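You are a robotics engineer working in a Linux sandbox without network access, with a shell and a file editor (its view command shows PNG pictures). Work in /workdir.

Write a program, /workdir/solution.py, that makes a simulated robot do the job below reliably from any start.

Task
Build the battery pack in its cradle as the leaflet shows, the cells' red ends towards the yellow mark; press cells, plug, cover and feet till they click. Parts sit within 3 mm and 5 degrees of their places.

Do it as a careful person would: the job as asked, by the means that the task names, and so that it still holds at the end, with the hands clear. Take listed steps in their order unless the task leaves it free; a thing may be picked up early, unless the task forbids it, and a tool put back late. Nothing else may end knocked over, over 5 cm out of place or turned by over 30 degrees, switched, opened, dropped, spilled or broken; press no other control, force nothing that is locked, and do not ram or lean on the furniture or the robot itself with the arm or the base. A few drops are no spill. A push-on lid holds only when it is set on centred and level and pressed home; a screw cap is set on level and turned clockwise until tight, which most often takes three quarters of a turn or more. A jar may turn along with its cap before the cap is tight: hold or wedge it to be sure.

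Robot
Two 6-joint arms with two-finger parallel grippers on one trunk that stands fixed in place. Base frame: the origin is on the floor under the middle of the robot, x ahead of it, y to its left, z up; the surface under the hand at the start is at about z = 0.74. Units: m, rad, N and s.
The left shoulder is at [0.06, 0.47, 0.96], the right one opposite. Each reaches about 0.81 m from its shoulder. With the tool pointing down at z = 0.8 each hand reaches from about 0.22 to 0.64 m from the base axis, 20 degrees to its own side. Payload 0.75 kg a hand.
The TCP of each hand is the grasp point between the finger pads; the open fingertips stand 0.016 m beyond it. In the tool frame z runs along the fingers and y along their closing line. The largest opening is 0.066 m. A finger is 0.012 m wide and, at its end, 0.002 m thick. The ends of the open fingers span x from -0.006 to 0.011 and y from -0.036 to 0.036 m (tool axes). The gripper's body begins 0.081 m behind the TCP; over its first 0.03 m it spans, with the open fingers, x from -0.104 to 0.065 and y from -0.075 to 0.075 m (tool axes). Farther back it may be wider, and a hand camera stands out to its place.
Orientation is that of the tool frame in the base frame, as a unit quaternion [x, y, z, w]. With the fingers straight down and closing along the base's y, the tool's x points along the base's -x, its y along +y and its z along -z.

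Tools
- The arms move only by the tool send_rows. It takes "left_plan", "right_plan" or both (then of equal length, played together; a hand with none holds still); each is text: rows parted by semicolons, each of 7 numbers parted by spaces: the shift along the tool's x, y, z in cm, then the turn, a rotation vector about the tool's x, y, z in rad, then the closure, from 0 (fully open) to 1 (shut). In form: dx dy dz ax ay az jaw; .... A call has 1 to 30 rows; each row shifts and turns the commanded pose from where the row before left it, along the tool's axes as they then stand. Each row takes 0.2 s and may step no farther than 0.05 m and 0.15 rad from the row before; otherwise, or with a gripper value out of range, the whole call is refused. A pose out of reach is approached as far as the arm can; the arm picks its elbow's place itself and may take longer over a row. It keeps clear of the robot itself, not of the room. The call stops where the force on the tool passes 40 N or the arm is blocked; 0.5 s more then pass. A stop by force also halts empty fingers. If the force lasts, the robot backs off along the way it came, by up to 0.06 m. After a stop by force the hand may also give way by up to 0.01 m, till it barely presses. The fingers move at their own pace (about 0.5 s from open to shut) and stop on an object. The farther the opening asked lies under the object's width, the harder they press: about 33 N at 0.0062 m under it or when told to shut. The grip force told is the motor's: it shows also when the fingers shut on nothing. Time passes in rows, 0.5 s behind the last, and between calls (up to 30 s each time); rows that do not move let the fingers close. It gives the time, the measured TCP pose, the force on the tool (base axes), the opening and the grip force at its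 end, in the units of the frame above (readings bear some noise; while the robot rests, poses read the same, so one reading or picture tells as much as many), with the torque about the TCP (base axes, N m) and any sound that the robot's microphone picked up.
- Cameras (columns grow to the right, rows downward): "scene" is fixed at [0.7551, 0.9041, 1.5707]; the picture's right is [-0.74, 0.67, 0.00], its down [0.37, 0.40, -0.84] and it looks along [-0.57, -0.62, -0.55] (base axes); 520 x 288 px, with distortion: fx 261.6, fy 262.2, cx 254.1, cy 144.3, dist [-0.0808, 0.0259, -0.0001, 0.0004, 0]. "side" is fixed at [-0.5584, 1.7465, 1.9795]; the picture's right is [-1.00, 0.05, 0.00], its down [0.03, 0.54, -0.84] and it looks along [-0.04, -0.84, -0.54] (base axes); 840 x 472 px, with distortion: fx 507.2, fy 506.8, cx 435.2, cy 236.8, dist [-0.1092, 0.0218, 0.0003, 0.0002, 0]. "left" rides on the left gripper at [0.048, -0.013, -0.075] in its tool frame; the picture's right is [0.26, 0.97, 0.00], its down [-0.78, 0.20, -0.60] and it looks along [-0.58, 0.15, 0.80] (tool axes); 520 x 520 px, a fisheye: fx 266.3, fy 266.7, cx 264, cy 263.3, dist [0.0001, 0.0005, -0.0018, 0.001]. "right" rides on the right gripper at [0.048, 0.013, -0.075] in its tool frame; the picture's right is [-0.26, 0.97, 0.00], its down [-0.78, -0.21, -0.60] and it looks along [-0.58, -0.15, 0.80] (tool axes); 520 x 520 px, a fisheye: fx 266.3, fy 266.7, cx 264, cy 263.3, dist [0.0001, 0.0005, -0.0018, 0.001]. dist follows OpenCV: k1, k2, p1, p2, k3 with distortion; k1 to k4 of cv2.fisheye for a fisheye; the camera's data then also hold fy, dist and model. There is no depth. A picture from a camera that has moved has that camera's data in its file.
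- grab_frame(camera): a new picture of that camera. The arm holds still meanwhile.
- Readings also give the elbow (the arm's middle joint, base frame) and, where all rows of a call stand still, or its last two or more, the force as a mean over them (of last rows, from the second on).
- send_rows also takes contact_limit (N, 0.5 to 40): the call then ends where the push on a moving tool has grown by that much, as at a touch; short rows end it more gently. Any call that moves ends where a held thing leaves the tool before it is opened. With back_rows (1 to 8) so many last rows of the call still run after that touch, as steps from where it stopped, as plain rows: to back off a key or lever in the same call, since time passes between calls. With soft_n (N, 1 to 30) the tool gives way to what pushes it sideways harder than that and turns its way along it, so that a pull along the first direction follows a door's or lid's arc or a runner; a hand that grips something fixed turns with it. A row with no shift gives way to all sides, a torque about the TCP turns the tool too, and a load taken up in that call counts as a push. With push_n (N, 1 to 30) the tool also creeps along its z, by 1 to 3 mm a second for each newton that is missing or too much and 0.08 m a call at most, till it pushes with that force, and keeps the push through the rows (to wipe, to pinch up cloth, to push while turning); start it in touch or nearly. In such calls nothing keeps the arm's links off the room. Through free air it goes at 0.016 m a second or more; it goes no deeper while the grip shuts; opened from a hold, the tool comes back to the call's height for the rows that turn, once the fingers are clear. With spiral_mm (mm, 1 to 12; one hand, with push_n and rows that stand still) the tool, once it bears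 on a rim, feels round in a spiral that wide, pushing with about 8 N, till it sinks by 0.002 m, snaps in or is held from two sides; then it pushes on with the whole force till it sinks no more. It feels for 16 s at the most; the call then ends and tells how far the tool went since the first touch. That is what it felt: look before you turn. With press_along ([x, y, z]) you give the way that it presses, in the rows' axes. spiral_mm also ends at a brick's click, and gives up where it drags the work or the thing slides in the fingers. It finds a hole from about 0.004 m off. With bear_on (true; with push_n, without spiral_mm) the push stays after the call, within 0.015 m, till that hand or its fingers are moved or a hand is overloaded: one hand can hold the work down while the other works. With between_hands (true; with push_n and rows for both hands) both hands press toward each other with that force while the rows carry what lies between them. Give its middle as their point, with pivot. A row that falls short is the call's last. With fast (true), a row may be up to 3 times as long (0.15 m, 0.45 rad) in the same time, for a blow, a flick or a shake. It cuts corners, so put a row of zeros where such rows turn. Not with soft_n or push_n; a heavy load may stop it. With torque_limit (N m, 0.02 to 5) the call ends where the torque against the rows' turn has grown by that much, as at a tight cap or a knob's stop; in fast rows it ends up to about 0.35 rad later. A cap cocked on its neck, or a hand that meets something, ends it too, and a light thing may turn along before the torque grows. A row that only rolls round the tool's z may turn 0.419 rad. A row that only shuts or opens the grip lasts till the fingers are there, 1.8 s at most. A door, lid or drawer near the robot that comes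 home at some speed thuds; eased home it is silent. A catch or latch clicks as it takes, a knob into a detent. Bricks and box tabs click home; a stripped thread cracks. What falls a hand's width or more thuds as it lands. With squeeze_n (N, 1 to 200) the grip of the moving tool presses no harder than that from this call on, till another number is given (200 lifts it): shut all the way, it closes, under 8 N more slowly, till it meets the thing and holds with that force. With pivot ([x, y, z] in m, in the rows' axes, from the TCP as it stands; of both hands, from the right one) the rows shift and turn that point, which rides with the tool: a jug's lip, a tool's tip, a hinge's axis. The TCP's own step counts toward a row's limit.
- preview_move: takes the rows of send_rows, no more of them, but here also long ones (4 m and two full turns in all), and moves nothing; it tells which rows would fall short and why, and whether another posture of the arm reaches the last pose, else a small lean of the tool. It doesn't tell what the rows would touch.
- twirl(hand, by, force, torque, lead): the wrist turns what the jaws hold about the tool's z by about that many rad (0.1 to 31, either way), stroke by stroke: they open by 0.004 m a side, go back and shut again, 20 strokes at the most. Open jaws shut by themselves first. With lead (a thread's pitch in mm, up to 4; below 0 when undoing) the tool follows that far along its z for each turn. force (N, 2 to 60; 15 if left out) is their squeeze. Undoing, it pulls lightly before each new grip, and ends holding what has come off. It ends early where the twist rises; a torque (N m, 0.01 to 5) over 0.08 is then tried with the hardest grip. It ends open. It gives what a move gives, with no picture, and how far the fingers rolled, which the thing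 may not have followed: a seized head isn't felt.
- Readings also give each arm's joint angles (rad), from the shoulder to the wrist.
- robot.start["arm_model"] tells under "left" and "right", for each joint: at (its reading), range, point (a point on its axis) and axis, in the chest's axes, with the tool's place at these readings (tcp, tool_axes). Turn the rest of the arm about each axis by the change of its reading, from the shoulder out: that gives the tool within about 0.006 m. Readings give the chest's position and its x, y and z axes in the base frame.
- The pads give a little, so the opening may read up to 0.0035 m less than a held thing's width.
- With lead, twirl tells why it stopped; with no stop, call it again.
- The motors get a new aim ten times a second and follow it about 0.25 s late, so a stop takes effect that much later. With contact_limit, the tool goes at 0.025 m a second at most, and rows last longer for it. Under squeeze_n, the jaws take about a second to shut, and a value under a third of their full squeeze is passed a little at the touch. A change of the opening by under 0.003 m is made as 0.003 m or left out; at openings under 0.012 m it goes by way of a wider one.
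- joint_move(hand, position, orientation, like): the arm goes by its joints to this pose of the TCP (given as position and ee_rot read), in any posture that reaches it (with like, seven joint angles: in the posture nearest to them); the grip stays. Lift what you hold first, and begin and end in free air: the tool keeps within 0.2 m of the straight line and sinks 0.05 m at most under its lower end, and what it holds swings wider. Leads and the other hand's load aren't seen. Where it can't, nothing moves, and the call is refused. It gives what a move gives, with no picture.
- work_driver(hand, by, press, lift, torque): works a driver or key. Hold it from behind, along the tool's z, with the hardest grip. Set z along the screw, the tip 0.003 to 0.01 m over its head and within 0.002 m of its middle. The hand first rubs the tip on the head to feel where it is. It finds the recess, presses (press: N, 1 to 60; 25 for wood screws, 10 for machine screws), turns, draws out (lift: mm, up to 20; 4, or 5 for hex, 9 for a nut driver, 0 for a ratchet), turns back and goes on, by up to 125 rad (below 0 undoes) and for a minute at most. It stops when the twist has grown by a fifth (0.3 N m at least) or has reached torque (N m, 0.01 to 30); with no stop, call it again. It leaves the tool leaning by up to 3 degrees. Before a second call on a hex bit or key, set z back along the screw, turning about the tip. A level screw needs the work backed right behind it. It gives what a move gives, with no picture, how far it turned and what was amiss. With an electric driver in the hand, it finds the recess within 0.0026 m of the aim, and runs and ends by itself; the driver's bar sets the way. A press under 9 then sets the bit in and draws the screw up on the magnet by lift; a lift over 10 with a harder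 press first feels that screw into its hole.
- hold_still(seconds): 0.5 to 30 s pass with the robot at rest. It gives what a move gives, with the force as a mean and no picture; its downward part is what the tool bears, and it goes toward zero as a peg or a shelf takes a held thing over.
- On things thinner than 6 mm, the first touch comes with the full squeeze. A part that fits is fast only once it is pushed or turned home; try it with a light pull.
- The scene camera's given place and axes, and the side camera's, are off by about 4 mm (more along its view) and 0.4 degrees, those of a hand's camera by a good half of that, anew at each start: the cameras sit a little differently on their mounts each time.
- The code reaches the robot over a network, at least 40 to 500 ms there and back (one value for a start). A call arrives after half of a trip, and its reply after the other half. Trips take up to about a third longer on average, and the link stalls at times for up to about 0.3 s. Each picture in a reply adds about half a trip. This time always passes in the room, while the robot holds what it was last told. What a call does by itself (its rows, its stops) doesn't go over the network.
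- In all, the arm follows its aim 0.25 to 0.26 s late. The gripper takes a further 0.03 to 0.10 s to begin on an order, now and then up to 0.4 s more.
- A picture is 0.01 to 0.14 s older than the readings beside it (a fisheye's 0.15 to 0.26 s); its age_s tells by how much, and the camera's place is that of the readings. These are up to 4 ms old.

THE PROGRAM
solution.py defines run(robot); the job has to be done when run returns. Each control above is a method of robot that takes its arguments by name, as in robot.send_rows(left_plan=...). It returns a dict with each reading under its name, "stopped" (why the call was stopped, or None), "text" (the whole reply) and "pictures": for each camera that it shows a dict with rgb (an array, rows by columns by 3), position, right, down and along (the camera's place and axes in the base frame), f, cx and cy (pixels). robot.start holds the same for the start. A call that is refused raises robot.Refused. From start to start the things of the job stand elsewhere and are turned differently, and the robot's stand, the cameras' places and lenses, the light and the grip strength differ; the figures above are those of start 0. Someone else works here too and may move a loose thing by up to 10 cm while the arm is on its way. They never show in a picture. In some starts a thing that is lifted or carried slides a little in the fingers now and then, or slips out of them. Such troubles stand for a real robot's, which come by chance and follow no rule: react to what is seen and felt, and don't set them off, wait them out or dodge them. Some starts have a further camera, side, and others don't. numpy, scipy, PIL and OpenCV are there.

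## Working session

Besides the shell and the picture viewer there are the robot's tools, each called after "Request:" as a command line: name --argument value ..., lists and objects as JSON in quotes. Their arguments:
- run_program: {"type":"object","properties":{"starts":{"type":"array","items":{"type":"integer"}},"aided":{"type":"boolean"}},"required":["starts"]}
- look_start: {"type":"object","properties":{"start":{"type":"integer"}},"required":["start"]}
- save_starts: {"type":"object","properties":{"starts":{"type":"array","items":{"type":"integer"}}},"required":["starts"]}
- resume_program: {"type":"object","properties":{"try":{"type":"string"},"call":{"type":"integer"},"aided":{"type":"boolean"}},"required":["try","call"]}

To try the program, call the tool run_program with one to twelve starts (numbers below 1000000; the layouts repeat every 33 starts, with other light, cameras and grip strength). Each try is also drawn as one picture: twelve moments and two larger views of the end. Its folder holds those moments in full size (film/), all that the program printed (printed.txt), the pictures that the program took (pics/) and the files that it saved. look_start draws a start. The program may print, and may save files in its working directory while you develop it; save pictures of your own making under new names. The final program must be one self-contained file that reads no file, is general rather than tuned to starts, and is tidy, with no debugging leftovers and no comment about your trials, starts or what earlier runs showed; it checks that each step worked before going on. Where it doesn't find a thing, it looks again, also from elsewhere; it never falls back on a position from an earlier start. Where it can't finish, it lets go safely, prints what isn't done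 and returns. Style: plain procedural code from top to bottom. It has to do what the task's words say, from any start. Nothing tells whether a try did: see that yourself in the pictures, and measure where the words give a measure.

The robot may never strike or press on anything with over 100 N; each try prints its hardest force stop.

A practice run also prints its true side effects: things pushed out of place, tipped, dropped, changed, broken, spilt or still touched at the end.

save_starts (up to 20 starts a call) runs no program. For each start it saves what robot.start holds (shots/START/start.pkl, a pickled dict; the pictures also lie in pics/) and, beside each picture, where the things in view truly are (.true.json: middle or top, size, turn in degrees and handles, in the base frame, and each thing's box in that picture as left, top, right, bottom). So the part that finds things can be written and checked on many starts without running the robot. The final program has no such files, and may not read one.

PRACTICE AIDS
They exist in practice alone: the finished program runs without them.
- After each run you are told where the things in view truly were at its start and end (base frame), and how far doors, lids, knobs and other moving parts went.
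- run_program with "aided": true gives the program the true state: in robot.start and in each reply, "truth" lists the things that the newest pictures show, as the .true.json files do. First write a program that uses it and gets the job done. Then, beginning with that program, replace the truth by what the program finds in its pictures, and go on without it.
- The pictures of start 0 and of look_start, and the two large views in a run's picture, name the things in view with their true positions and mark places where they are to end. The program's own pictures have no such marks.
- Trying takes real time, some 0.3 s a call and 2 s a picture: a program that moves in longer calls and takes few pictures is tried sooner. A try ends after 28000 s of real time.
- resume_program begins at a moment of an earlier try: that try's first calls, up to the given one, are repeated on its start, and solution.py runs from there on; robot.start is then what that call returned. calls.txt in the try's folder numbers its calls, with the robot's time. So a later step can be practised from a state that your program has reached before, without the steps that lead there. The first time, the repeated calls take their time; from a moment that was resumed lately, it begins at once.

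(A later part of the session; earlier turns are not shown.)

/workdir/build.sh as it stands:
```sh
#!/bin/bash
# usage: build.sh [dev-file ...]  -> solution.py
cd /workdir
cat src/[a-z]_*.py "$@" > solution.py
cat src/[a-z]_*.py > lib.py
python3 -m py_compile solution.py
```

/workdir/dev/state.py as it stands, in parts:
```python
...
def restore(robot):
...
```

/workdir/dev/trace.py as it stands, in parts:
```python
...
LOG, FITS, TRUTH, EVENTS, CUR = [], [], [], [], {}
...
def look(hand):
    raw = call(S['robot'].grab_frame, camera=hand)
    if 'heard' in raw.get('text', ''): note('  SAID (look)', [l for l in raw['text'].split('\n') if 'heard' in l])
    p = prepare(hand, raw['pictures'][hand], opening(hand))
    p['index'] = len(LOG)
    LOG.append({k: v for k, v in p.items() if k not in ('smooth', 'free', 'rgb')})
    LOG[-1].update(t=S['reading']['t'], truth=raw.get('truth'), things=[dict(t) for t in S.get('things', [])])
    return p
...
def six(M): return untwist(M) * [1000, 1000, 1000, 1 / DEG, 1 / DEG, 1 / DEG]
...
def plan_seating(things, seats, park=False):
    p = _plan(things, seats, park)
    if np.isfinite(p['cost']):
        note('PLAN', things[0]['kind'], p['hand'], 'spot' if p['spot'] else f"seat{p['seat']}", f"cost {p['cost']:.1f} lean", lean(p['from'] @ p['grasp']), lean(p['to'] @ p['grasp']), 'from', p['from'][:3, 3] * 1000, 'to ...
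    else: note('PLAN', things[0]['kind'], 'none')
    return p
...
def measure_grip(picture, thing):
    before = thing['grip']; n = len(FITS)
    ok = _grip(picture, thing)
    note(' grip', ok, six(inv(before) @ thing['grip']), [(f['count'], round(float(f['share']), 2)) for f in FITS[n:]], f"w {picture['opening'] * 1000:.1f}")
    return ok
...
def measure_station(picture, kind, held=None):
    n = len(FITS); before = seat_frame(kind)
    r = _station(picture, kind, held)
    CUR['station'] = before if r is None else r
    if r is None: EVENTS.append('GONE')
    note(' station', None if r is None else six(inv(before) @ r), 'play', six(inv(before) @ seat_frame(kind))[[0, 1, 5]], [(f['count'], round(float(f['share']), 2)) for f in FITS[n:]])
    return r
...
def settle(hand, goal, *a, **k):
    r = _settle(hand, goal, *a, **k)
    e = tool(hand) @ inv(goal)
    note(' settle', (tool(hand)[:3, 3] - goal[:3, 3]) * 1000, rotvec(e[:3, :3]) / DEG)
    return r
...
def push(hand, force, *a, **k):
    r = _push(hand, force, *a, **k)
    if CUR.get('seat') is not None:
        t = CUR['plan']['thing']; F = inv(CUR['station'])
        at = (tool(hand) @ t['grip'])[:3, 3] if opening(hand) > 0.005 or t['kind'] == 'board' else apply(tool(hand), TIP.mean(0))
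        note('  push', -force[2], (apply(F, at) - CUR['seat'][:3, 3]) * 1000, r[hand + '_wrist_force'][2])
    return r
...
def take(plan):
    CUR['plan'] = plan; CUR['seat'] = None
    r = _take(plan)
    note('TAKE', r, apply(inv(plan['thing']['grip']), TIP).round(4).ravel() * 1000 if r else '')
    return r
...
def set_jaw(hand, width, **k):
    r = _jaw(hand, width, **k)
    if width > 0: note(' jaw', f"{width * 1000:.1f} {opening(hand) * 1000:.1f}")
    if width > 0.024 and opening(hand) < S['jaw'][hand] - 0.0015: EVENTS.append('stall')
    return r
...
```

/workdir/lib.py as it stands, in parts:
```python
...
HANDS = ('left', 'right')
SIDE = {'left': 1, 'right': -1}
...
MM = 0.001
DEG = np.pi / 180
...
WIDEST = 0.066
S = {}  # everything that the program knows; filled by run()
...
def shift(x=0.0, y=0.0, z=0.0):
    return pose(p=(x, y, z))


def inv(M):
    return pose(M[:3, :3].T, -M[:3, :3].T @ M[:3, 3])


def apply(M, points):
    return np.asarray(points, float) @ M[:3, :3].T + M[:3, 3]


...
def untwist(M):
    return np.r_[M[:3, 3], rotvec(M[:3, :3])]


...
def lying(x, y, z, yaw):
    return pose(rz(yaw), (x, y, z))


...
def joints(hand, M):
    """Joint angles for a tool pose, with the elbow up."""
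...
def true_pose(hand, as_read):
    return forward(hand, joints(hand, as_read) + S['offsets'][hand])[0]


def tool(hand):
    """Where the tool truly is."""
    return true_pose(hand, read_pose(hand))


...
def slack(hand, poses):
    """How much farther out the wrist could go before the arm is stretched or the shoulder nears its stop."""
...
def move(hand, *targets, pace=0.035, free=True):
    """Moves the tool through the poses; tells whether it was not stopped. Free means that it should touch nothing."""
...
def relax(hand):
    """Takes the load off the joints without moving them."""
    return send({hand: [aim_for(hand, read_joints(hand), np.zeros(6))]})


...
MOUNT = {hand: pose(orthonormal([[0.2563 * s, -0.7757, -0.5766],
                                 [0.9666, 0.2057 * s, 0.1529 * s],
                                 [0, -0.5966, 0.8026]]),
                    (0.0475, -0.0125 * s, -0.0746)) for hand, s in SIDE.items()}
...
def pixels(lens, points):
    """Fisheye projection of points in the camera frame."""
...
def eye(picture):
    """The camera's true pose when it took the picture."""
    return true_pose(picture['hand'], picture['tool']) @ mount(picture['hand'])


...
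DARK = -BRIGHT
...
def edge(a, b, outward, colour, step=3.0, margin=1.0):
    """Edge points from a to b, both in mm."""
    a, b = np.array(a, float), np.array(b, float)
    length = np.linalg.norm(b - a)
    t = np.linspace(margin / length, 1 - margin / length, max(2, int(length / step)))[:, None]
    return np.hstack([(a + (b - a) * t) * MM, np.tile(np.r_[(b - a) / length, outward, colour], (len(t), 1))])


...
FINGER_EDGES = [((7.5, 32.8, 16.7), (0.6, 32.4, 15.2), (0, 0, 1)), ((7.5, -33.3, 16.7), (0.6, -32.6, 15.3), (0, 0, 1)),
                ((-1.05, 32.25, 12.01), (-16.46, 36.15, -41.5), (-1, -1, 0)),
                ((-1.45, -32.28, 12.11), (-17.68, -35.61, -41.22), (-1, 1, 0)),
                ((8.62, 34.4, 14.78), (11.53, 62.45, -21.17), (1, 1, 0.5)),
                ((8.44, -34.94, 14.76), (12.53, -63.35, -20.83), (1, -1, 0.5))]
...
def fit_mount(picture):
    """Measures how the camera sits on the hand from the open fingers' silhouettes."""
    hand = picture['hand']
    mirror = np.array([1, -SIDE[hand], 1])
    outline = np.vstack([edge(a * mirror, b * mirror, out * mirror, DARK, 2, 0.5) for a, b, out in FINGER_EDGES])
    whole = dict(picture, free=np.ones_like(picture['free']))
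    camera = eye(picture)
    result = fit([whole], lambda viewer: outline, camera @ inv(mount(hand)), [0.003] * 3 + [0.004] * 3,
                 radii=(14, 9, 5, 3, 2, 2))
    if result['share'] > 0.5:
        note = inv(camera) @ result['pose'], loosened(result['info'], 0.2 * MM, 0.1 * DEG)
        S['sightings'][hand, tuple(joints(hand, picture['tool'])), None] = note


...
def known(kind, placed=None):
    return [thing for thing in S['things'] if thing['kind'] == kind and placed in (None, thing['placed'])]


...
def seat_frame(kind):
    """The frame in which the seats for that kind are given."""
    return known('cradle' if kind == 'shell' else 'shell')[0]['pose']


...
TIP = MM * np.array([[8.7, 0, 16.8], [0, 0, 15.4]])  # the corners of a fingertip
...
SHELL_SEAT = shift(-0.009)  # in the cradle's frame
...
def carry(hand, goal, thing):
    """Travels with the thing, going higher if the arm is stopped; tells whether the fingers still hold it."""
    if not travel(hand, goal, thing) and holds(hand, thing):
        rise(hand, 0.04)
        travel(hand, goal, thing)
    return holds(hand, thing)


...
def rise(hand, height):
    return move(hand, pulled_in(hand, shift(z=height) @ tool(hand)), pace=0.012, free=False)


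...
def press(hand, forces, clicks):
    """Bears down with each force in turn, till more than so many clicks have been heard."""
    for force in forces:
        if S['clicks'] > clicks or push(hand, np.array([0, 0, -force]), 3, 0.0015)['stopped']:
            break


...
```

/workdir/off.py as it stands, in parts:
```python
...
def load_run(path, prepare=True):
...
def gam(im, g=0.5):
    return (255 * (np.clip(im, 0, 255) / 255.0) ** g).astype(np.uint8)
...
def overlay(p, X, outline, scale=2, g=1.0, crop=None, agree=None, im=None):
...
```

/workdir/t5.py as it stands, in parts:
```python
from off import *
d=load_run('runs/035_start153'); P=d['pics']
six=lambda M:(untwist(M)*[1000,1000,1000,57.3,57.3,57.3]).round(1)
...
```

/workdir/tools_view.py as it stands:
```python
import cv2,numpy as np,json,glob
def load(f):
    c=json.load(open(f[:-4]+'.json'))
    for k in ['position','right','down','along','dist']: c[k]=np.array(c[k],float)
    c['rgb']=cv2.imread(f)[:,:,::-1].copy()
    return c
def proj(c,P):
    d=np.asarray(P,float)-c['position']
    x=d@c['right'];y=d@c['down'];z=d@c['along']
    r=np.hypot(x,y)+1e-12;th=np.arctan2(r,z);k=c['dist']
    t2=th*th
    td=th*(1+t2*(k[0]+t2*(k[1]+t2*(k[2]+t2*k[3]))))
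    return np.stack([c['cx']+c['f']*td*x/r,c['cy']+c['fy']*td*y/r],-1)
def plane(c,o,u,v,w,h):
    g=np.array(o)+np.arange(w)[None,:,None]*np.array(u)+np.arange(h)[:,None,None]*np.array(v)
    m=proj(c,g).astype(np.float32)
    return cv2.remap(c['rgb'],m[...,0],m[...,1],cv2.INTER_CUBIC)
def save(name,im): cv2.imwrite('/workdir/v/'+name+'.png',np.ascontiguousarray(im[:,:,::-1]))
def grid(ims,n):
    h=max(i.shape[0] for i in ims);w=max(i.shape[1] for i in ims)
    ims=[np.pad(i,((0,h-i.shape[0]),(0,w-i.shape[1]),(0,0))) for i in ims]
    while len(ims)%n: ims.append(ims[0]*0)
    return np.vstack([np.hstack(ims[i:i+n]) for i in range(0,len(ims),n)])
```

```bash
cd /workdir && cat show.py; sed -n 1,60p runs/036_start153/notes.txt | cut -c1-150; ./py show.py runs/036_start153 4,14 2 2
```

```text
"""./py show.py run idx[,idx..] [scale] [cols] : pictures with the fits drawn"""
from off import *
import sys
def pic_with_fits(d, i, scale=1.0, g=0.7, fits=True):
    p = d['pics'][i]
    im = cv2.resize(gam(p['rgb'], g), None, fx=scale, fy=scale, interpolation=cv2.INTER_CUBIC)
    for f in d['fits'] if fits else ():
        if f['pics'] == [i] and f.get('outline') is not None:
            X = f['pose']; cam = eye(p); o = f['outline'].astype(float)
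            o = o[~hidden(apply(X, o[:, :3]), cam[:3, 3], f['boxes'])]
            if len(o) < 2: continue
            found, normal, st, free = find_edges(p, inv(cam) @ X, o, 2)
            miss = ((pixels(p, apply(inv(cam) @ X, o[:, :3])) - found) * normal).sum(1)
            im = overlay(p, X, o[free], scale, im=im, agree=((st > 3) & (abs(miss) < 1))[free])
    cv2.putText(im, str(i), (5, 20), 0, 0.7, (255, 255, 0), 2)
    return im
if __name__ == '__main__':
    d = load_run(sys.argv[1]); sc = float(sys.argv[3]) if len(sys.argv) > 3 else 1.0
    ims = [pic_with_fits(d, abs(int(i)), sc, fits=not i.startswith('-'))[:int(430 * sc)] for i in sys.argv[2].split(',')]
    save('a', grid(ims, int(sys.argv[4]) if len(sys.argv) > 4 else 3))
[491|-1] PLAN shell right seat0 cost 0.3 lean 11 11 from [497.2 -45.1 748.4] to [495.4 -44.5 745.2]
[496|0]  track True [ 0.2 -1.1  0.  -0.2 -0.2 -0.1] 234 0.98
[499|0]  settle [-0.1  1.9  1.2] [0.2 0.1 0. ]
[499|1]  track True [ 0.1  0.2 -0.   0.  -0.  -0. ] 213 0.91
[501|1]  settle [0.  0.7 1.7] [ 0.1 -0.2 -0.1]
[503|1]  settle [-1.6 -0.6 -0.8] [-0.3  0.2  0. ]
[507|2]  grip True [-1.  -0.2  1.2 -0.  -0.1 -0.2] [(160, 0.96), (161, 0.97)] w 57.6
[507|2] TAKE True [-2.9  0.2 -0.1  5.9  0.2 -0.5]
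[509|3]  grip True [-0.1  0.   0.1  0.1 -0.  -0. ] [(162, 0.98), (162, 0.98)] w 57.6
[509|3]  station [ 0.  -0.7 -0.1 -0.  -0.  -0. ] play [0. 0. 0.] [(34, 0.79)]
[514|3]  settle [ 0.4 -0.  -0.7] [-0.  -0.2 -0. ]
[517|3]   push 3 [-1.4  1.   6.1] 6.9
[519|3]   push 8 [-1.6  0.3  4.5] 13.4
[519|4]  grip True [-0.1  0.   0.1 -0.1  1.5  0. ] [(163, 0.98), (163, 0.98)] w 57.6
[519|4]  station [ 0.5 -0.9  0.   0.   0.1  0.1] play [0. 0. 0.] [(129, 0.98)]
[519|4] TRY 0 0 0 [-2.2  0.5  4.4 -0.   1.4 -0.4]
[522|5]  grip True [ 0. -0. -0. -0.  0. -0.] [(162, 0.98), (162, 0.98)] w 57.6
[522|5]  station [ 0.  -0.5  0.5 -0.   0.2  0.1] play [0. 0. 0.] [(93, 0.89)]
[524|5]  settle [0.2 0.4 1.6] [-0.1  0.1 -0.1]
[528|5]   push 3 [-1.7  0.3  6.1] 6.0
[530|5]   push 8 [-1.1  0.1  3.8] 13.4
[530|6]  grip True [-0.1 -0.   0.1 -0.   1.1 -0. ] [(158, 0.96), (157, 0.95)] w 57.6
[530|6]  station [ 0.6 -0.7 -0.3  0.   0.1  0. ] play [0. 0. 0.] [(128, 0.96)]
[530|6] TRY 0.6 0 0 [-1.7  0.3  4.7 -0.2  1.2 -0.2]
[533|7]  grip True [ 0. -0. -0.  0.  0. -0.] [(162, 0.98), (162, 0.98)] w 57.6
[533|7]  station [-0.  -0.7  0.4 -0.   0.2  0.1] play [0. 0. 0.] [(99, 0.93)]
[538|7]  settle [ 0.1  0.1 -0.5] [-0.1 -0.1  0.1]
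[542|7]   push 3 [-1.  -0.1  3.8] 10.4
[544|7]   push 8 [-0.9 -0.1  3.7] 16.6
[544|8]  grip True [-0.1 -0.   0.1  0.   1.   0. ] [(157, 0.95), (157, 0.95)] w 57.6
[544|8]  station [ 0.4 -0.8 -0.3  0.   0.1  0.1] play [0. 0. 0.] [(126, 0.98)]
[544|8] TRY -0.6 0 0 [-1.4 -0.   4.4  0.   1.4 -0.5]
[547|9]  grip True [ 0.1 -0.  -0.   0.1  0.   0. ] [(163, 0.99), (161, 0.98)] w 57.6
[547|9]  station [ 0.2 -0.8  0.6 -0.   0.2  0.1] play [0. 0. 0.] [(94, 0.93)]
[550|9]  settle [-0.8  0.2 -0.9] [-0.1  0.2 -0. ]
[554|9]   push 3 [-1.2  1.9  6.1] 8.9
[556|9]   push 8 [-1.   2.3  5.6] 15.1
[556|10]  grip True [-0.2  0.   0.  -0.2 -0.2 -0. ] [(156, 0.95), (156, 0.95)] w 57.6
[556|10]  station [ 0.4 -0.6 -0.1  0.   0.1  0.1] play [0. 0. 0.] [(126, 0.98)]
[556|10] TRY 1.2 0 0 [-1.3  2.1  6.3  0.5  0.   1.1]
[559|11]  grip True [ 0.1  0.   0.1  0.2 -0.1 -0. ] [(161, 0.98), (161, 0.98)] w 57.6
[559|11]  station [ 0.2 -0.7  0.3 -0.   0.2  0.1] play [0. 0. 0.] [(96, 0.93)]
[562|11]  settle [-0.7 -0.2  1. ] [ 0.  -0.   0.1]
[566|11]   push 3 [-3.4  0.5  4.1] 7.0
[568|11]   push 8 [-3.6  0.7  3.9] 15.2
[568|12]  grip True [-0.  -0.   0.2  0.2  1.2  0.1] [(161, 0.99), (160, 0.98)] w 57.6
[568|12]  station [ 0.6 -0.6 -0.3  0.1  0.2  0.1] play [0. 0. 0.] [(126, 0.94)]
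[568|12] TRY -1.2 0 0 [-4.   0.6  4.7  0.2  1.7 -0.6]
[571|13]  grip True [-0.   0.  -0.   0.1 -0.   0. ] [(161, 0.99), (161, 0.99)] w 57.6
[571|13]  station [ 0.  -0.5  0.6 -0.   0.2  0. ] play [0. 0. 0.] [(98, 0.93)]
[578|13]  settle [0.6 0.5 0.4] [ 0.  -0.3 -0. ]
[581|13]   push 3 [ 0.1 -0.2  3.7] 5.3
[583|13]   push 8 [-0.   0.   3.5] 14.3
[583|14]  grip True [-0.  -0.  -0.  -0.1 -0.6 -0. ] [(152, 0.93), (152, 0.93)] w 57.6
[583|14]  station [ 0.5 -0.6 -0.1  0.   0.1  0.1] play [0. 0. 0.] [(120, 0.95)]
[583|14] TRY 0 1.5 0 [-0.5  0.1  4.2  0.3 -0.2 -0. ]
[586|15]  grip True [ 0.   0.  -0.   0.1  0.2  0. ] [(160, 0.98), (160, 0.98)] w 57.6
[586|15]  station [ 0.1 -0.6  0.5 -0.   0.2  0.1] play [0. 0. 0.] [(97, 0.96)]
[594|15]  settle [0.1 1.3 1.6] [ 0.1  0.1 -0.1]
[598|15]   push 3 [-3.8  0.4  4.1] 4.3
```

View /workdir/v/a.png

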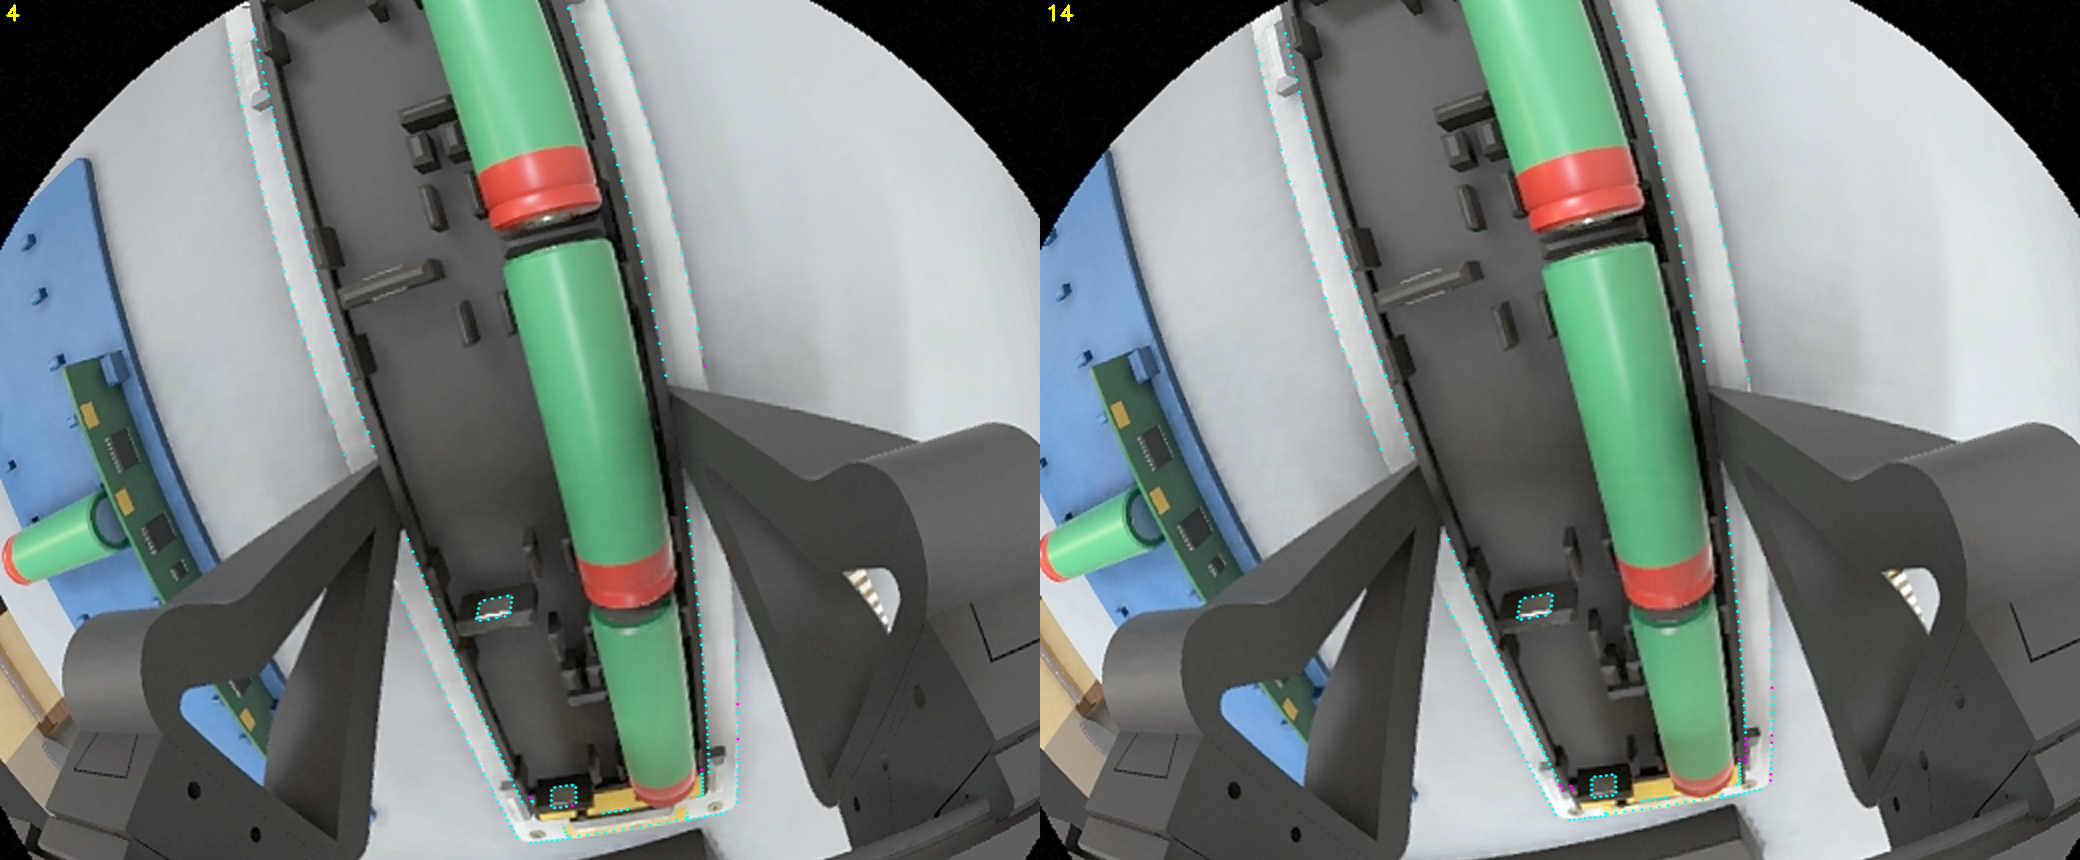

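```bash
cd /workdir && cat > tz.py <<'EOF'
from off import *
d = load_run('runs/036_start153')
ims = []
for i in (2, 4, 14):
    p = d['pics'][i]
    ims.append(cv2.resize(gam(p['rgb'][350:430, 310:390], 0.6), None, fx=6, fy=6, interpolation=cv2.INTER_CUBIC))
d = load_run('runs/035_start153')
shell = [t for t in d['pics'][66]['things'] if t['kind'] == 'shell'][0]['pose']
pt = apply(shell, np.array([0.094, 0.03, 0.008]))
for i in (31, 55, 56, 57, 58, 59, 60, 61, 62, 63, 64, 65, 66, 67):
    p = d['pics'][i]
    u, v = pixels(p, apply(inv(eye(p)), pt))
    dist = np.linalg.norm(eye(p)[:3, 3] - pt)
    if dist < 0.3 and 40 < u < 480 and 40 < v < 480 and p['free'][int(v), int(u)] > 0:
        im = cv2.resize(gam(p['rgb'][int(v) - 40:int(v) + 40, int(u) - 40:int(u) + 40], 0.6), None, fx=6, fy=6, interpolation=cv2.INTER_CUBIC)
        cv2.putText(im, str(i), (5, 20), 0, 0.7, (255, 0, 0), 2)
        ims.append(im)
save('a', grid(ims[:12], 4))
EOF
./py tz.py
```

```text
(no output)
```

View /workdir/v/a.png

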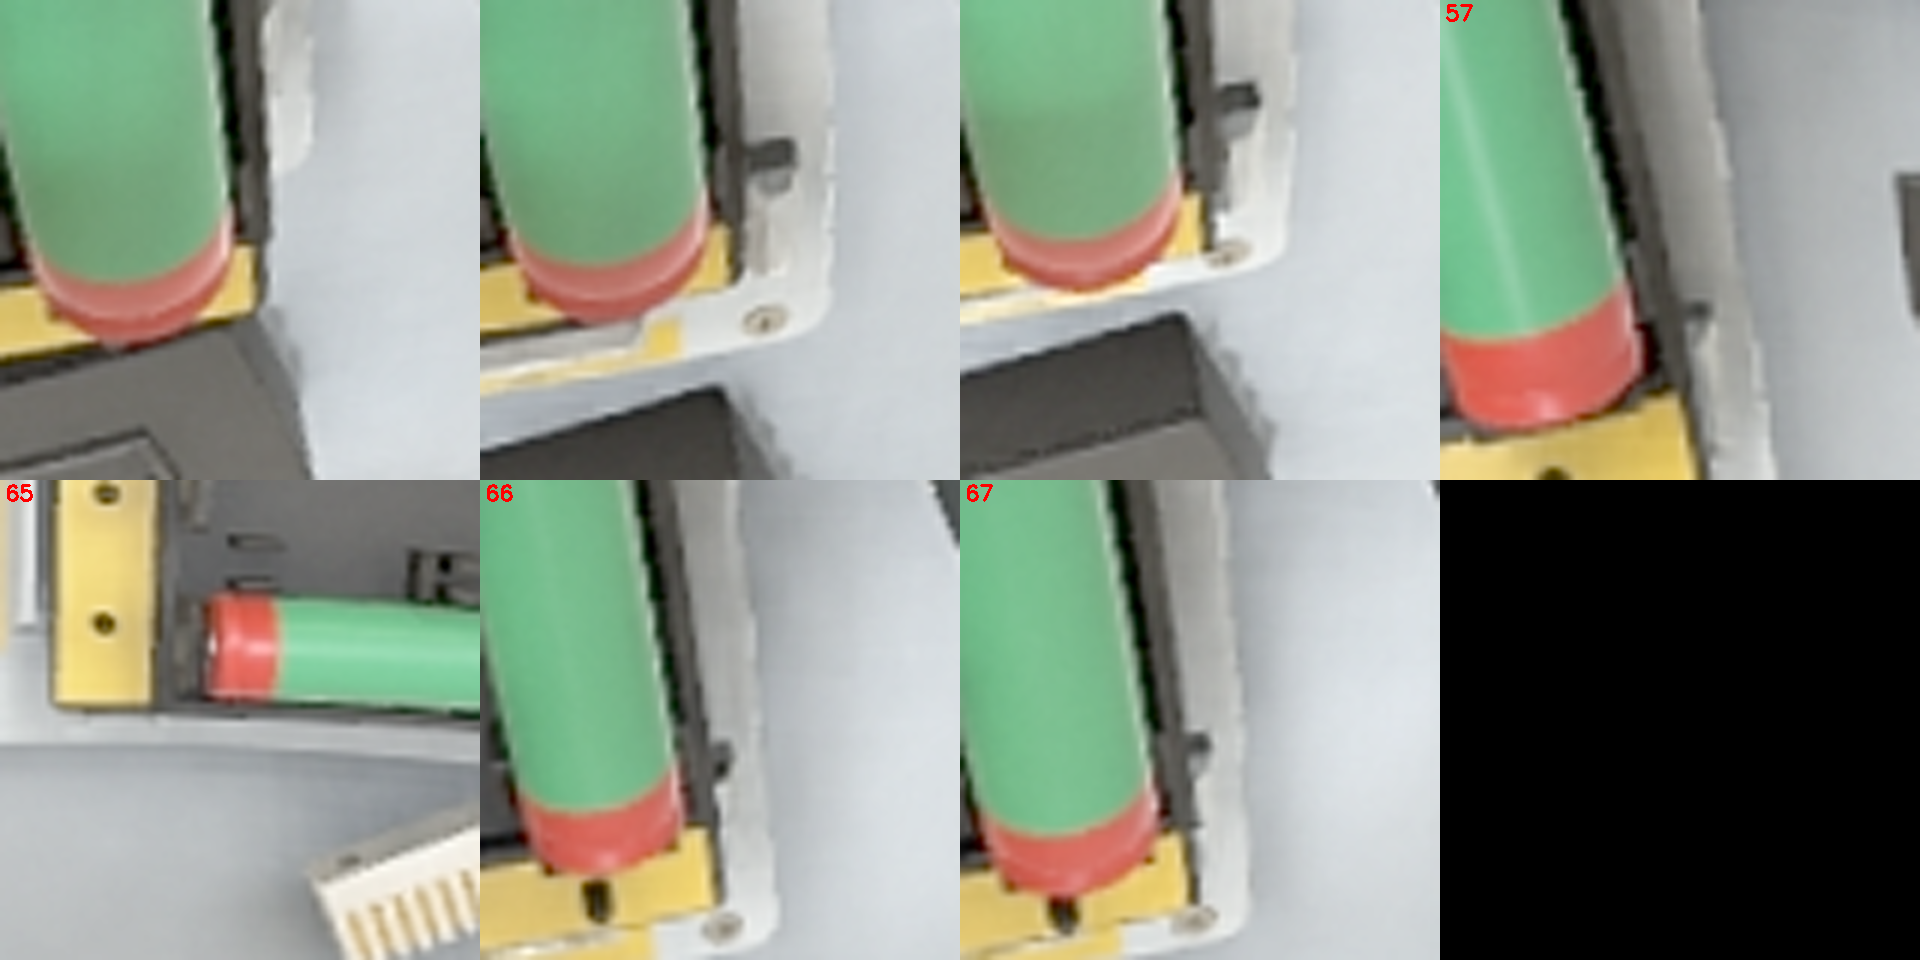

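```bash
cd /workdir && cat > tz.py <<'EOF'
from off import *
np.set_printoptions(precision=3)
d = load_run('runs/036_start153', False)
print(S['offsets']['right'], S['mount']['right'])
for i in range(3, 21):
    p = d['pics'][i]
    T = true_pose('right', p['tool'])
    print(i, joints('right', p['tool']), (apply(inv(S['cradle']) @ T, TIP) * 1000).round(1).ravel(), 'slack %.1f' % (slack('right', T) * 1000))
import pickle
st = pickle.load(open(glob.glob('shots/0/start.pkl')[0], 'rb'))
print([j['range'] for j in st['arm_model']['right']['joints']] if 'joints' in st['arm_model']['right'] else st['arm_model']['right'])
EOF
./py tz.py | cut -c1-600
```

```text
[ 0.013  0.002 -0.004 -0.06   0.004 -0.017] [-0.001  0.001 -0.007  0.002  0.003  0.001]
3 [0.697 1.026 0.853 0.232 1.144 2.241] [-8.8 -2.9 17.7  0.  -2.9 17.3] slack 25.0
4 [0.698 1.054 0.85  0.236 1.102 2.236] [-12.   -0.    3.2  -3.2  -0.    2.8] slack 22.2
5 [0.698 1.041 0.836 0.232 1.133 2.246] [-11.8   0.4  14.2  -3.    0.4  13.8] slack 22.8
6 [0.703 1.073 0.809 0.217 1.139 2.251] [-11.8   0.2   2.7  -3.    0.2   2.4] slack 18.5
7 [0.703 1.056 0.806 0.213 1.156 2.254] [-12.4   1.3  13.9  -3.6   1.3  13.6] slack 20.1
8 [0.708 1.075 0.804 0.2   1.147 2.268] [-11.5  -0.3   2.4  -2.7  -0.4   2.3] slack 18.1
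9 [0.707 1.058 0.811 0.198 1.16  2.279] [-10.1  -0.7  10.   -1.3  -0.8   9.9] slack 20.0
10 [0.712 1.095 0.753 0.178 1.187 2.252] [-11.4   2.1   4.3  -2.6   2.4   4.4] slack 14.2
11 [0.713 1.091 0.745 0.173 1.205 2.257] [-10.9   1.8   9.1  -2.1   2.    9.3] slack 14.4
12 [0.712 1.098 0.756 0.19  1.179 2.281] [-13.7   1.    2.3  -4.9   1.    2.3] slack 14.0
13 [0.713 1.084 0.74  0.185 1.213 2.3  ] [-13.6   1.6  15.3  -4.8   1.5  15.3] slack 14.9
14 [0.715 1.101 0.747 0.172 1.199 2.282] [-10.6   0.1   2.2  -1.8   0.1   2.3] slack 13.4
15 [0.715 1.099 0.712 0.172 1.249 2.285] [-10.9  -0.1  13.5  -2.1   0.   13.7] slack 12.6
16 [0.715 1.113 0.724 0.183 1.206 2.286] [-14.3   0.6   2.3  -5.5   0.6   2.3] slack 11.5
17 [0.715 1.095 0.726 0.181 1.216 2.288] [-14.7   1.9  12.7  -5.9   1.9  12.8] slack 13.4
18 [0.718 1.13  0.679 0.155 1.229 2.286] [-14.6   6.1   5.1  -5.8   6.1   5.3] slack 8.7
19 [0.718 1.111 0.683 0.154 1.235 2.287] [-15.4   7.3  15.   -6.6   7.4  15.2] slack 10.6
20 [0.719 1.1   0.748 0.163 1.202 2.291] [-10.6  -0.9   2.1  -1.8  -0.9   2.3] slack 13.5
{'at': [0.42673, 0.1419, 0.0, 1.55561, 0.0, 1.45613, 0.42464], 'range': [[-3.05433, 3.05433], [-1.81514, 1.22173], [0.0, 0.0], [0.03491, 3.10669], [-3.05433, 3.05433], [-1.8326, 2.19911], [-3.05433, 3.05433]], 'point': [[0.06, -0.47, -0.048], [0.06, -0.47, 0.0], [0.06, -0.47, 0.0], [0.1523, -0.428, 0.2886], [0.3329, -0.3459, 0.2633], [0.4232, -0.3049, 0.2507], [0.422, -0.3054, 0.1459]], 'axis': [[0.0, 0.0, 1.0], [-0.4139, 0.9103, 0.0], [0.0, 0.0, 0.0], [-0.4139, 0.9103, 0.0], [0.903, 0.4106, -0.1263], [-0.4139, 0.9103, -0.0001], [-0.011, -0.0051, -0.9999]], 'slides': [False, False, False, Fals
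```

```bash
cd /workdir && cat > tz.py <<'EOF'
from off import *
np.set_printoptions(precision=2)
d = load_run('runs/035_start153')
for (hand, q, kind), (seen, info) in S['sightings'].items():
    if kind is None:
        print(hand, 'seen mount', untwist(inv(MOUNT[hand]) @ inv(seen)) * [1000, 1000, 1000, 1/DEG, 1/DEG, 1/DEG], 'sd', np.sqrt(np.diag(np.linalg.pinv(info)))[:3] * 1000)
for hand in HANDS: print(hand, S['mount'][hand] * [1000, 1000, 1000, 1/DEG, 1/DEG, 1/DEG], S['offsets'][hand] / DEG)
ims = []
for i in (1, 3, 66):
    p = d['pics'][i]; hand = p['hand']
    mirror = np.array([1, -SIDE[hand], 1])
    outline = np.vstack([edge(a * mirror, b * mirror, out * mirror, DARK, 2, 0.5) for a, b, out in FINGER_EDGES])
    im = overlay(p, true_pose(hand, p['tool']), outline, 3, 0.7)
    print(p['opening'])
    ims.append(im[500:1300, 100:1500])
save('a', grid(ims[::2], 1))
EOF
./py tz.py | cut -c1-600
```

```text
left seen mount [ 1.56  1.35  1.61  0.07  0.27 -0.14] sd [0.22 0.21 0.31]
right seen mount [-0.8   0.3  -7.01 -0.1   0.05  0.04] sd [0.23 0.21 0.34]
left seen mount [ 1.58  1.21  1.68 -0.03  0.26 -0.14] sd [0.22 0.21 0.3 ]
right seen mount [-0.76  0.38 -7.06 -0.07  0.04  0.05] sd [0.23 0.21 0.35]
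left seen mount [ 1.58  1.29  1.7   0.05  0.26 -0.17] sd [0.22 0.21 0.3 ]
right seen mount [-0.8   0.36 -7.06 -0.09  0.05  0.04] sd [0.23 0.21 0.35]
left [ 1.74  1.28  1.57  0.04  0.2  -0.15] [-0.24  0.2  -0.52 -0.5  -1.16  0.17]
right [-0.91  0.61 -7.31  0.1   0.17  0.07] [ 0.76  0.09 -0.23 -3.44  0.24 -0.98]
0.066
0.066
0.066
```

View /workdir/v/a.png

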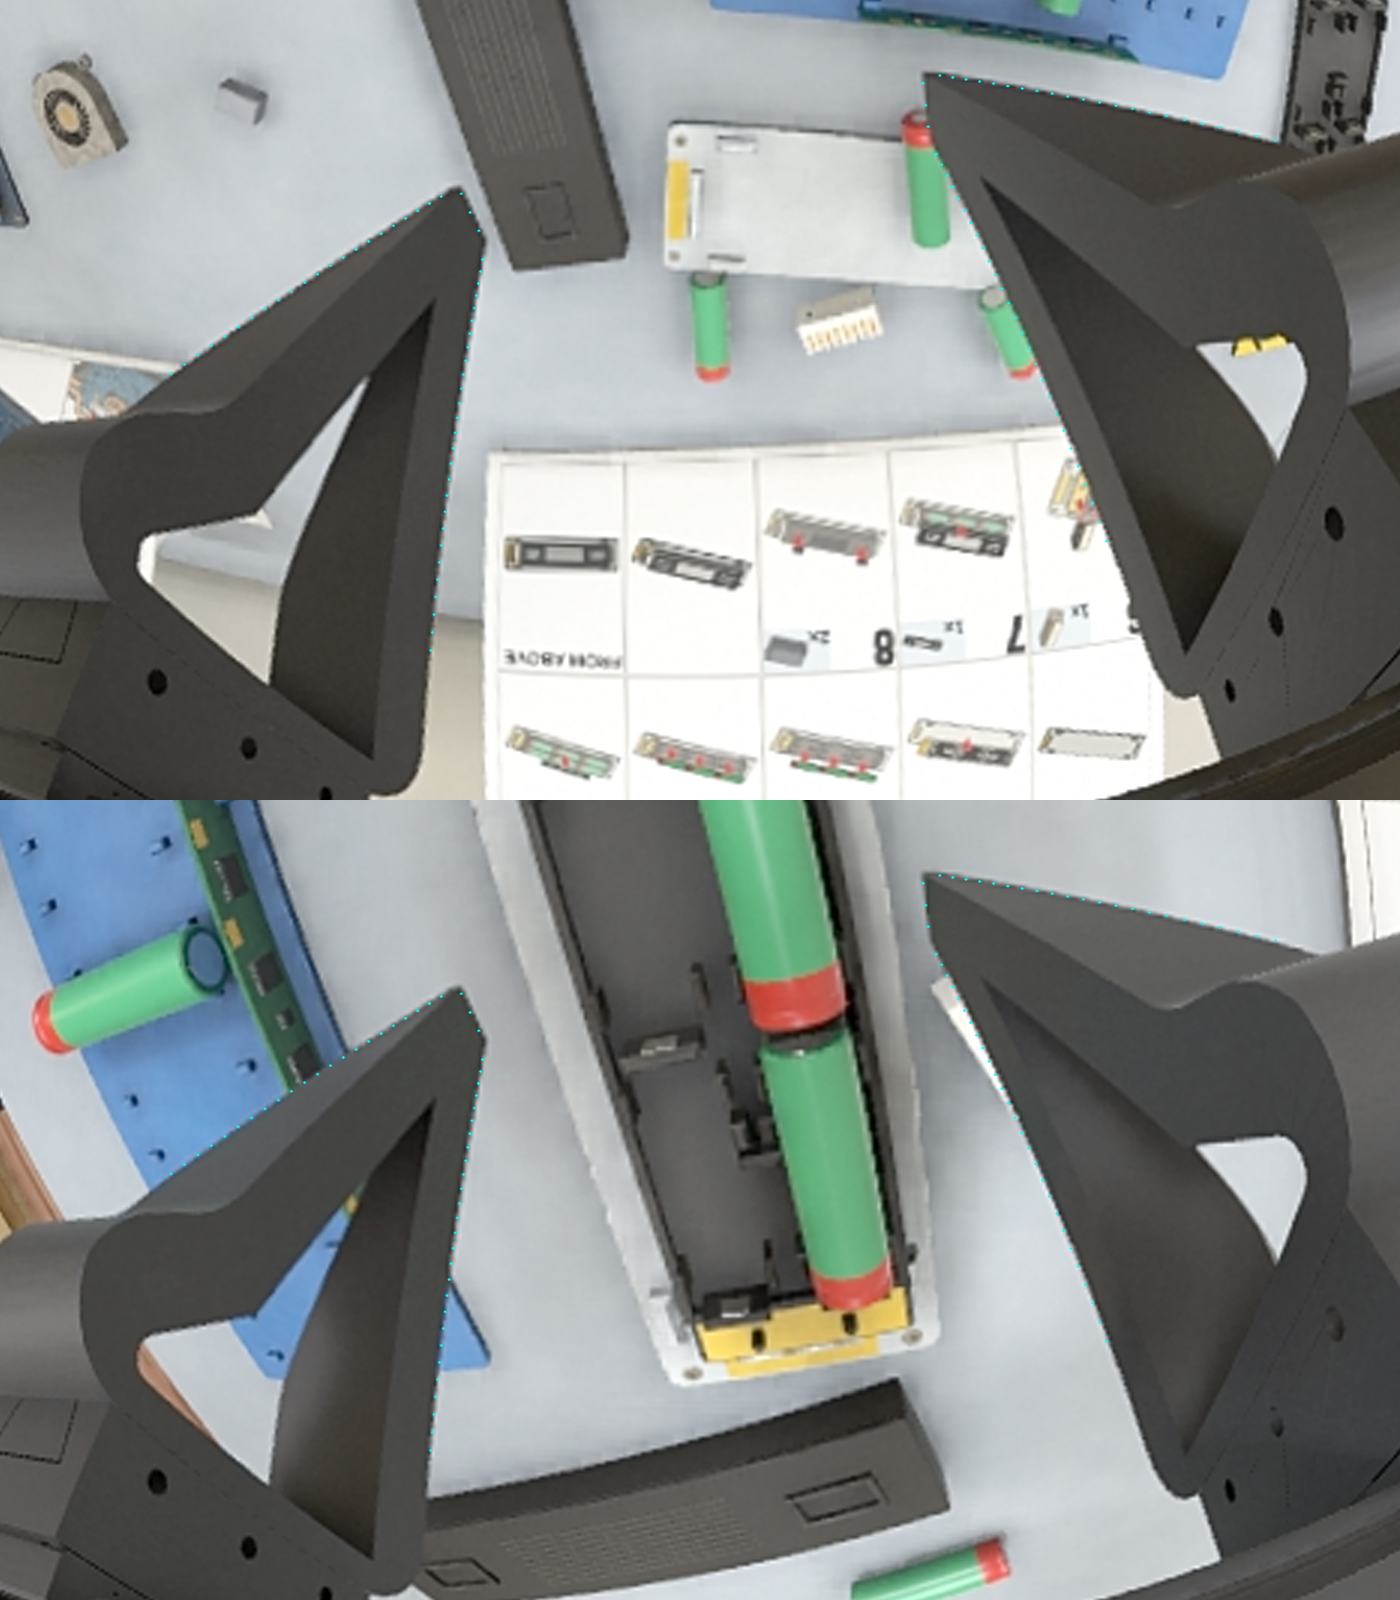

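```bash
cd /workdir && cat > dev/exp153.py <<'EOF'

def tell(tag):
    for t in LOG[-1]['truth'] or []:
        name = t.get('name', '')
        m = t.get('middle')
        if m and ('shell' in name or 'cell' in name) and abs(m[0] - 0.5) < 0.03 and abs(m[1] + 0.04) < 0.1: print('   ', tag, name[8:12], m, t.get('size') if 'shell' in name else '')

def run(robot):
    restore(robot)
    plan = plan_seating(known('shell', False), [seat_frame('shell') @ SHELL_SEAT])
    look('right'); tell('rest')
    if not take(plan): return
    hand, thing = plan['hand'], plan['thing']
    base = plan['to'] @ inv(thing['grip'])
    move(hand, shift(z=0.07) @ base, shift(-0.09, -0.03, 0.09) @ base)
    look(hand)
    carry(hand, shift(z=0.029) @ base, thing)
    CUR['seat'] = SHELL_SEAT
    for dyaw, dx, dy in ((0, 1.0, 0),):
        picture = look(hand); measure_grip(picture, thing)
        station = measure_station(picture, 'shell', thing)
        place = station @ SHELL_SEAT @ lying(dx * MM, dy * MM, 0, dyaw * DEG)
        goal = lambda h: shift(z=h) @ place @ inv(thing['grip'])
        settle(hand, goal(0.011), 0.0008, 0.003)
        move(hand, goal(0), pace=0.003, free=False)
        press(hand, (3, 8), 99)
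        picture = look(hand); measure_grip(picture, thing)
        station = measure_station(picture, 'shell', thing)
        o = six(inv(station @ SHELL_SEAT) @ tool(hand) @ thing['grip'])
        print(dyaw, dx, dy, o, len(LOG) - 1); tell('stall')
        relax(hand); set_jaw(hand, WIDEST)
        look(hand); tell('open')
        for _ in range(3):
            push(hand, np.array([0, 0, -3.0]), 3, 0.0015)
            print('tips', apply(inv(S['cradle']) @ tool(hand), TIP)[:, 2] * 1000)
        relax(hand); rise(hand, 0.04)
        look(hand); tell('left')
EOF
./build.sh dev/state.py dev/exp153.py dev/trace.py && echo built; python3 -c "
import json; print(json.load(open('shots/0/pics/000_left.true.json')))" | cut -c1-500
```

```text
built
{'time_s': 0.0, 'things': [{'name': 'battery shell', 'centre': [0.398, 0.11, 0.747], 'size': [0.238, 0.058, 0.015], 'yaw': 3.0, 'tilt': 0, 'foot_top_z': [0.74, 0.755], 'box': [250, 124, 317, 258]}, {'name': 'protection board', 'centre': [0.388, -0.068, 0.753], 'size': [0.124, 0.004, 0.018], 'yaw': -88.0, 'tilt': 0, 'foot_top_z': [0.744, 0.762], 'box': [131, 164, 210, 187]}, {'name': 'battery cell', 'centre': [0.566, -0.193, 0.749], 'size': [0.065, 0.018, 0.018], 'yaw': 171.0, 'tilt': 0, 'foot_to
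```

Request:
resume_program --try "035_start153" --call 224 --aided true

```text
start 153: the program ran to its end; ended at 539 s after 33 calls; force stops 0; side effects: none; picture: runs/037_start153/film.png
truly, at the start (base frame, m): battery shell middle [0.451, 0.163, 0.747], turned 16.0 degrees; protection board middle [0.392, -0.05, 0.753], turned -90.0 degrees; battery cell middle [0.287, 0.058, 0.749], turned -90.0 degrees; battery cell middle [0.555, -0.001, 0.752], turned 34.0 degrees; battery cell middle [0.345, -0.03, 0.753], turned -180.0 degrees; battery cell middle [0.465, -0.069, 0.755], turned -164.0 degrees; battery cell middle [0.566, -0.161, 0.749], turned 6.0 degrees; battery cell middle [0.618, -0.386, 0.749], turned -29.0 degrees; plug block middle [0.557, -0.095, 0.748], turned 25.0 degrees; battery cover middle [0.419, -0.256, 0.75], turned -167.0 degrees; rubber foot middle [0.445, -0.397, 0.746], turned 66.0 degrees; rubber foot middle [0.311, -0.418, 0.746], turned 177.0 degrees; cell holder middle [0.353, -0.05, 0.745], turned -90.0 degrees; leaflet middle [0.754, -0.073, 0.873], turned -81.0 degrees; laptop drive middle [0.492, 0.325, 0.795], turned -125.0 degrees; dusty fan middle [0.447, -0.52, 0.746], turned -78.0 degrees
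truly, at the end (base frame, m): battery shell middle [0.492, -0.049, 0.753], turned -90.0 degrees; protection board middle [0.392, -0.05, 0.753], turned -90.0 degrees; battery cell middle [0.287, 0.058, 0.749], turned -90.0 degrees; battery cell middle [0.507, 0.03, 0.759], turned -90.0 degrees; battery cell middle [0.345, -0.03, 0.753], turned -180.0 degrees; battery cell middle [0.507, -0.04, 0.759], turned -90.0 degrees; battery cell middle [0.524, -0.327, 0.749], turned 16.0 degrees; battery cell middle [0.506, -0.11, 0.758], turned -89.0 degrees; plug block middle [0.557, -0.095, 0.748], turned 25.0 degrees; battery cover middle [0.419, -0.256, 0.75], turned -167.0 degrees; rubber foot middle [0.445, -0.397, 0.746], turned 66.0 degrees; rubber foot middle [0.311, -0.418, 0.746], turned 177.0 degrees; cell holder middle [0.353, -0.05, 0.745], turned -90.0 degrees; leaflet middle [0.754, -0.073, 0.873], turned -81.0 degrees; green network lead middle [0.465, 0.465, 0.743]; laptop drive middle [0.492, 0.325, 0.795], turned -125.0 degrees
0 1.0 0 [ 1.1 -0.5  4.  -0.2 -0.6  0.1] 6
tips [4.2 3.8]
tips [4.1 3.7]
tips [4.2 3.8]
 clicks 0 cpu 2
```

```bash
cd /workdir && cat > tz.py <<'EOF'
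from off import *
np.set_printoptions(precision=1)
d = load_run('runs/037_start153')
for i, p in enumerate(d['pics']):
    T = true_pose('right', p['tool'])
    tr = p['truth']
    tr = tr['things'] if isinstance(tr, dict) else tr
    print(i, 'tips', (apply(T, TIP)[:, 2] * 1000), 'read', apply(p['tool'], TIP)[:, 2] * 1000, [(t['name'][8:12], t['centre'], t['foot_top_z'], t['tilt']) for t in tr or [] if 'shell' in t['name']])
print(S['cradle'][:3, 3] * 1000)
EOF
./py tz.py | cut -c1-600; ./py show.py runs/037_start153 -4,-7 2 2
```

```text
0 tips [961.5 962.9] read [961.2 962.5] [('shel', [0.494, -0.049, 0.757], [0.746, 0.768], 2)]
1 tips [805.3 805. ] read [807.6 807. ] [('shel', [0.494, -0.049, 0.757], [0.746, 0.768], 2)]
2 tips [778.9 778.6] read [781.3 780.5] [('shel', [0.494, -0.049, 0.757], [0.746, 0.768], 2)]
3 tips [772.  771.8] read [774.2 773.7] [('shel', [0.493, -0.053, 0.78], [0.768, 0.792], 2)]
4 tips [826.7 826.4] read [828.7 828.1] [('shel', [0.4, -0.081, 0.835], [0.825, 0.845], 1)]
5 tips [774.3 773.9] read [776.7 775.9] [('shel', [0.493, -0.051, 0.782], [0.774, 0.791], 0)]
6 tips [748.2 747.8] read [750.7 749.9] [('shel', [0.492, -0.051, 0.756], [0.747, 0.766], 1)]
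7 tips [750.1 749.7] read [752.5 751.8] [('shel', [0.492, -0.049, 0.753], [0.746, 0.761], 0)]
8 tips [796.1 795.7] read [798.4 797.7] [('shel', [0.492, -0.049, 0.753], [0.746, 0.761], 0)]
[495.3 -53.5 745.2]
```

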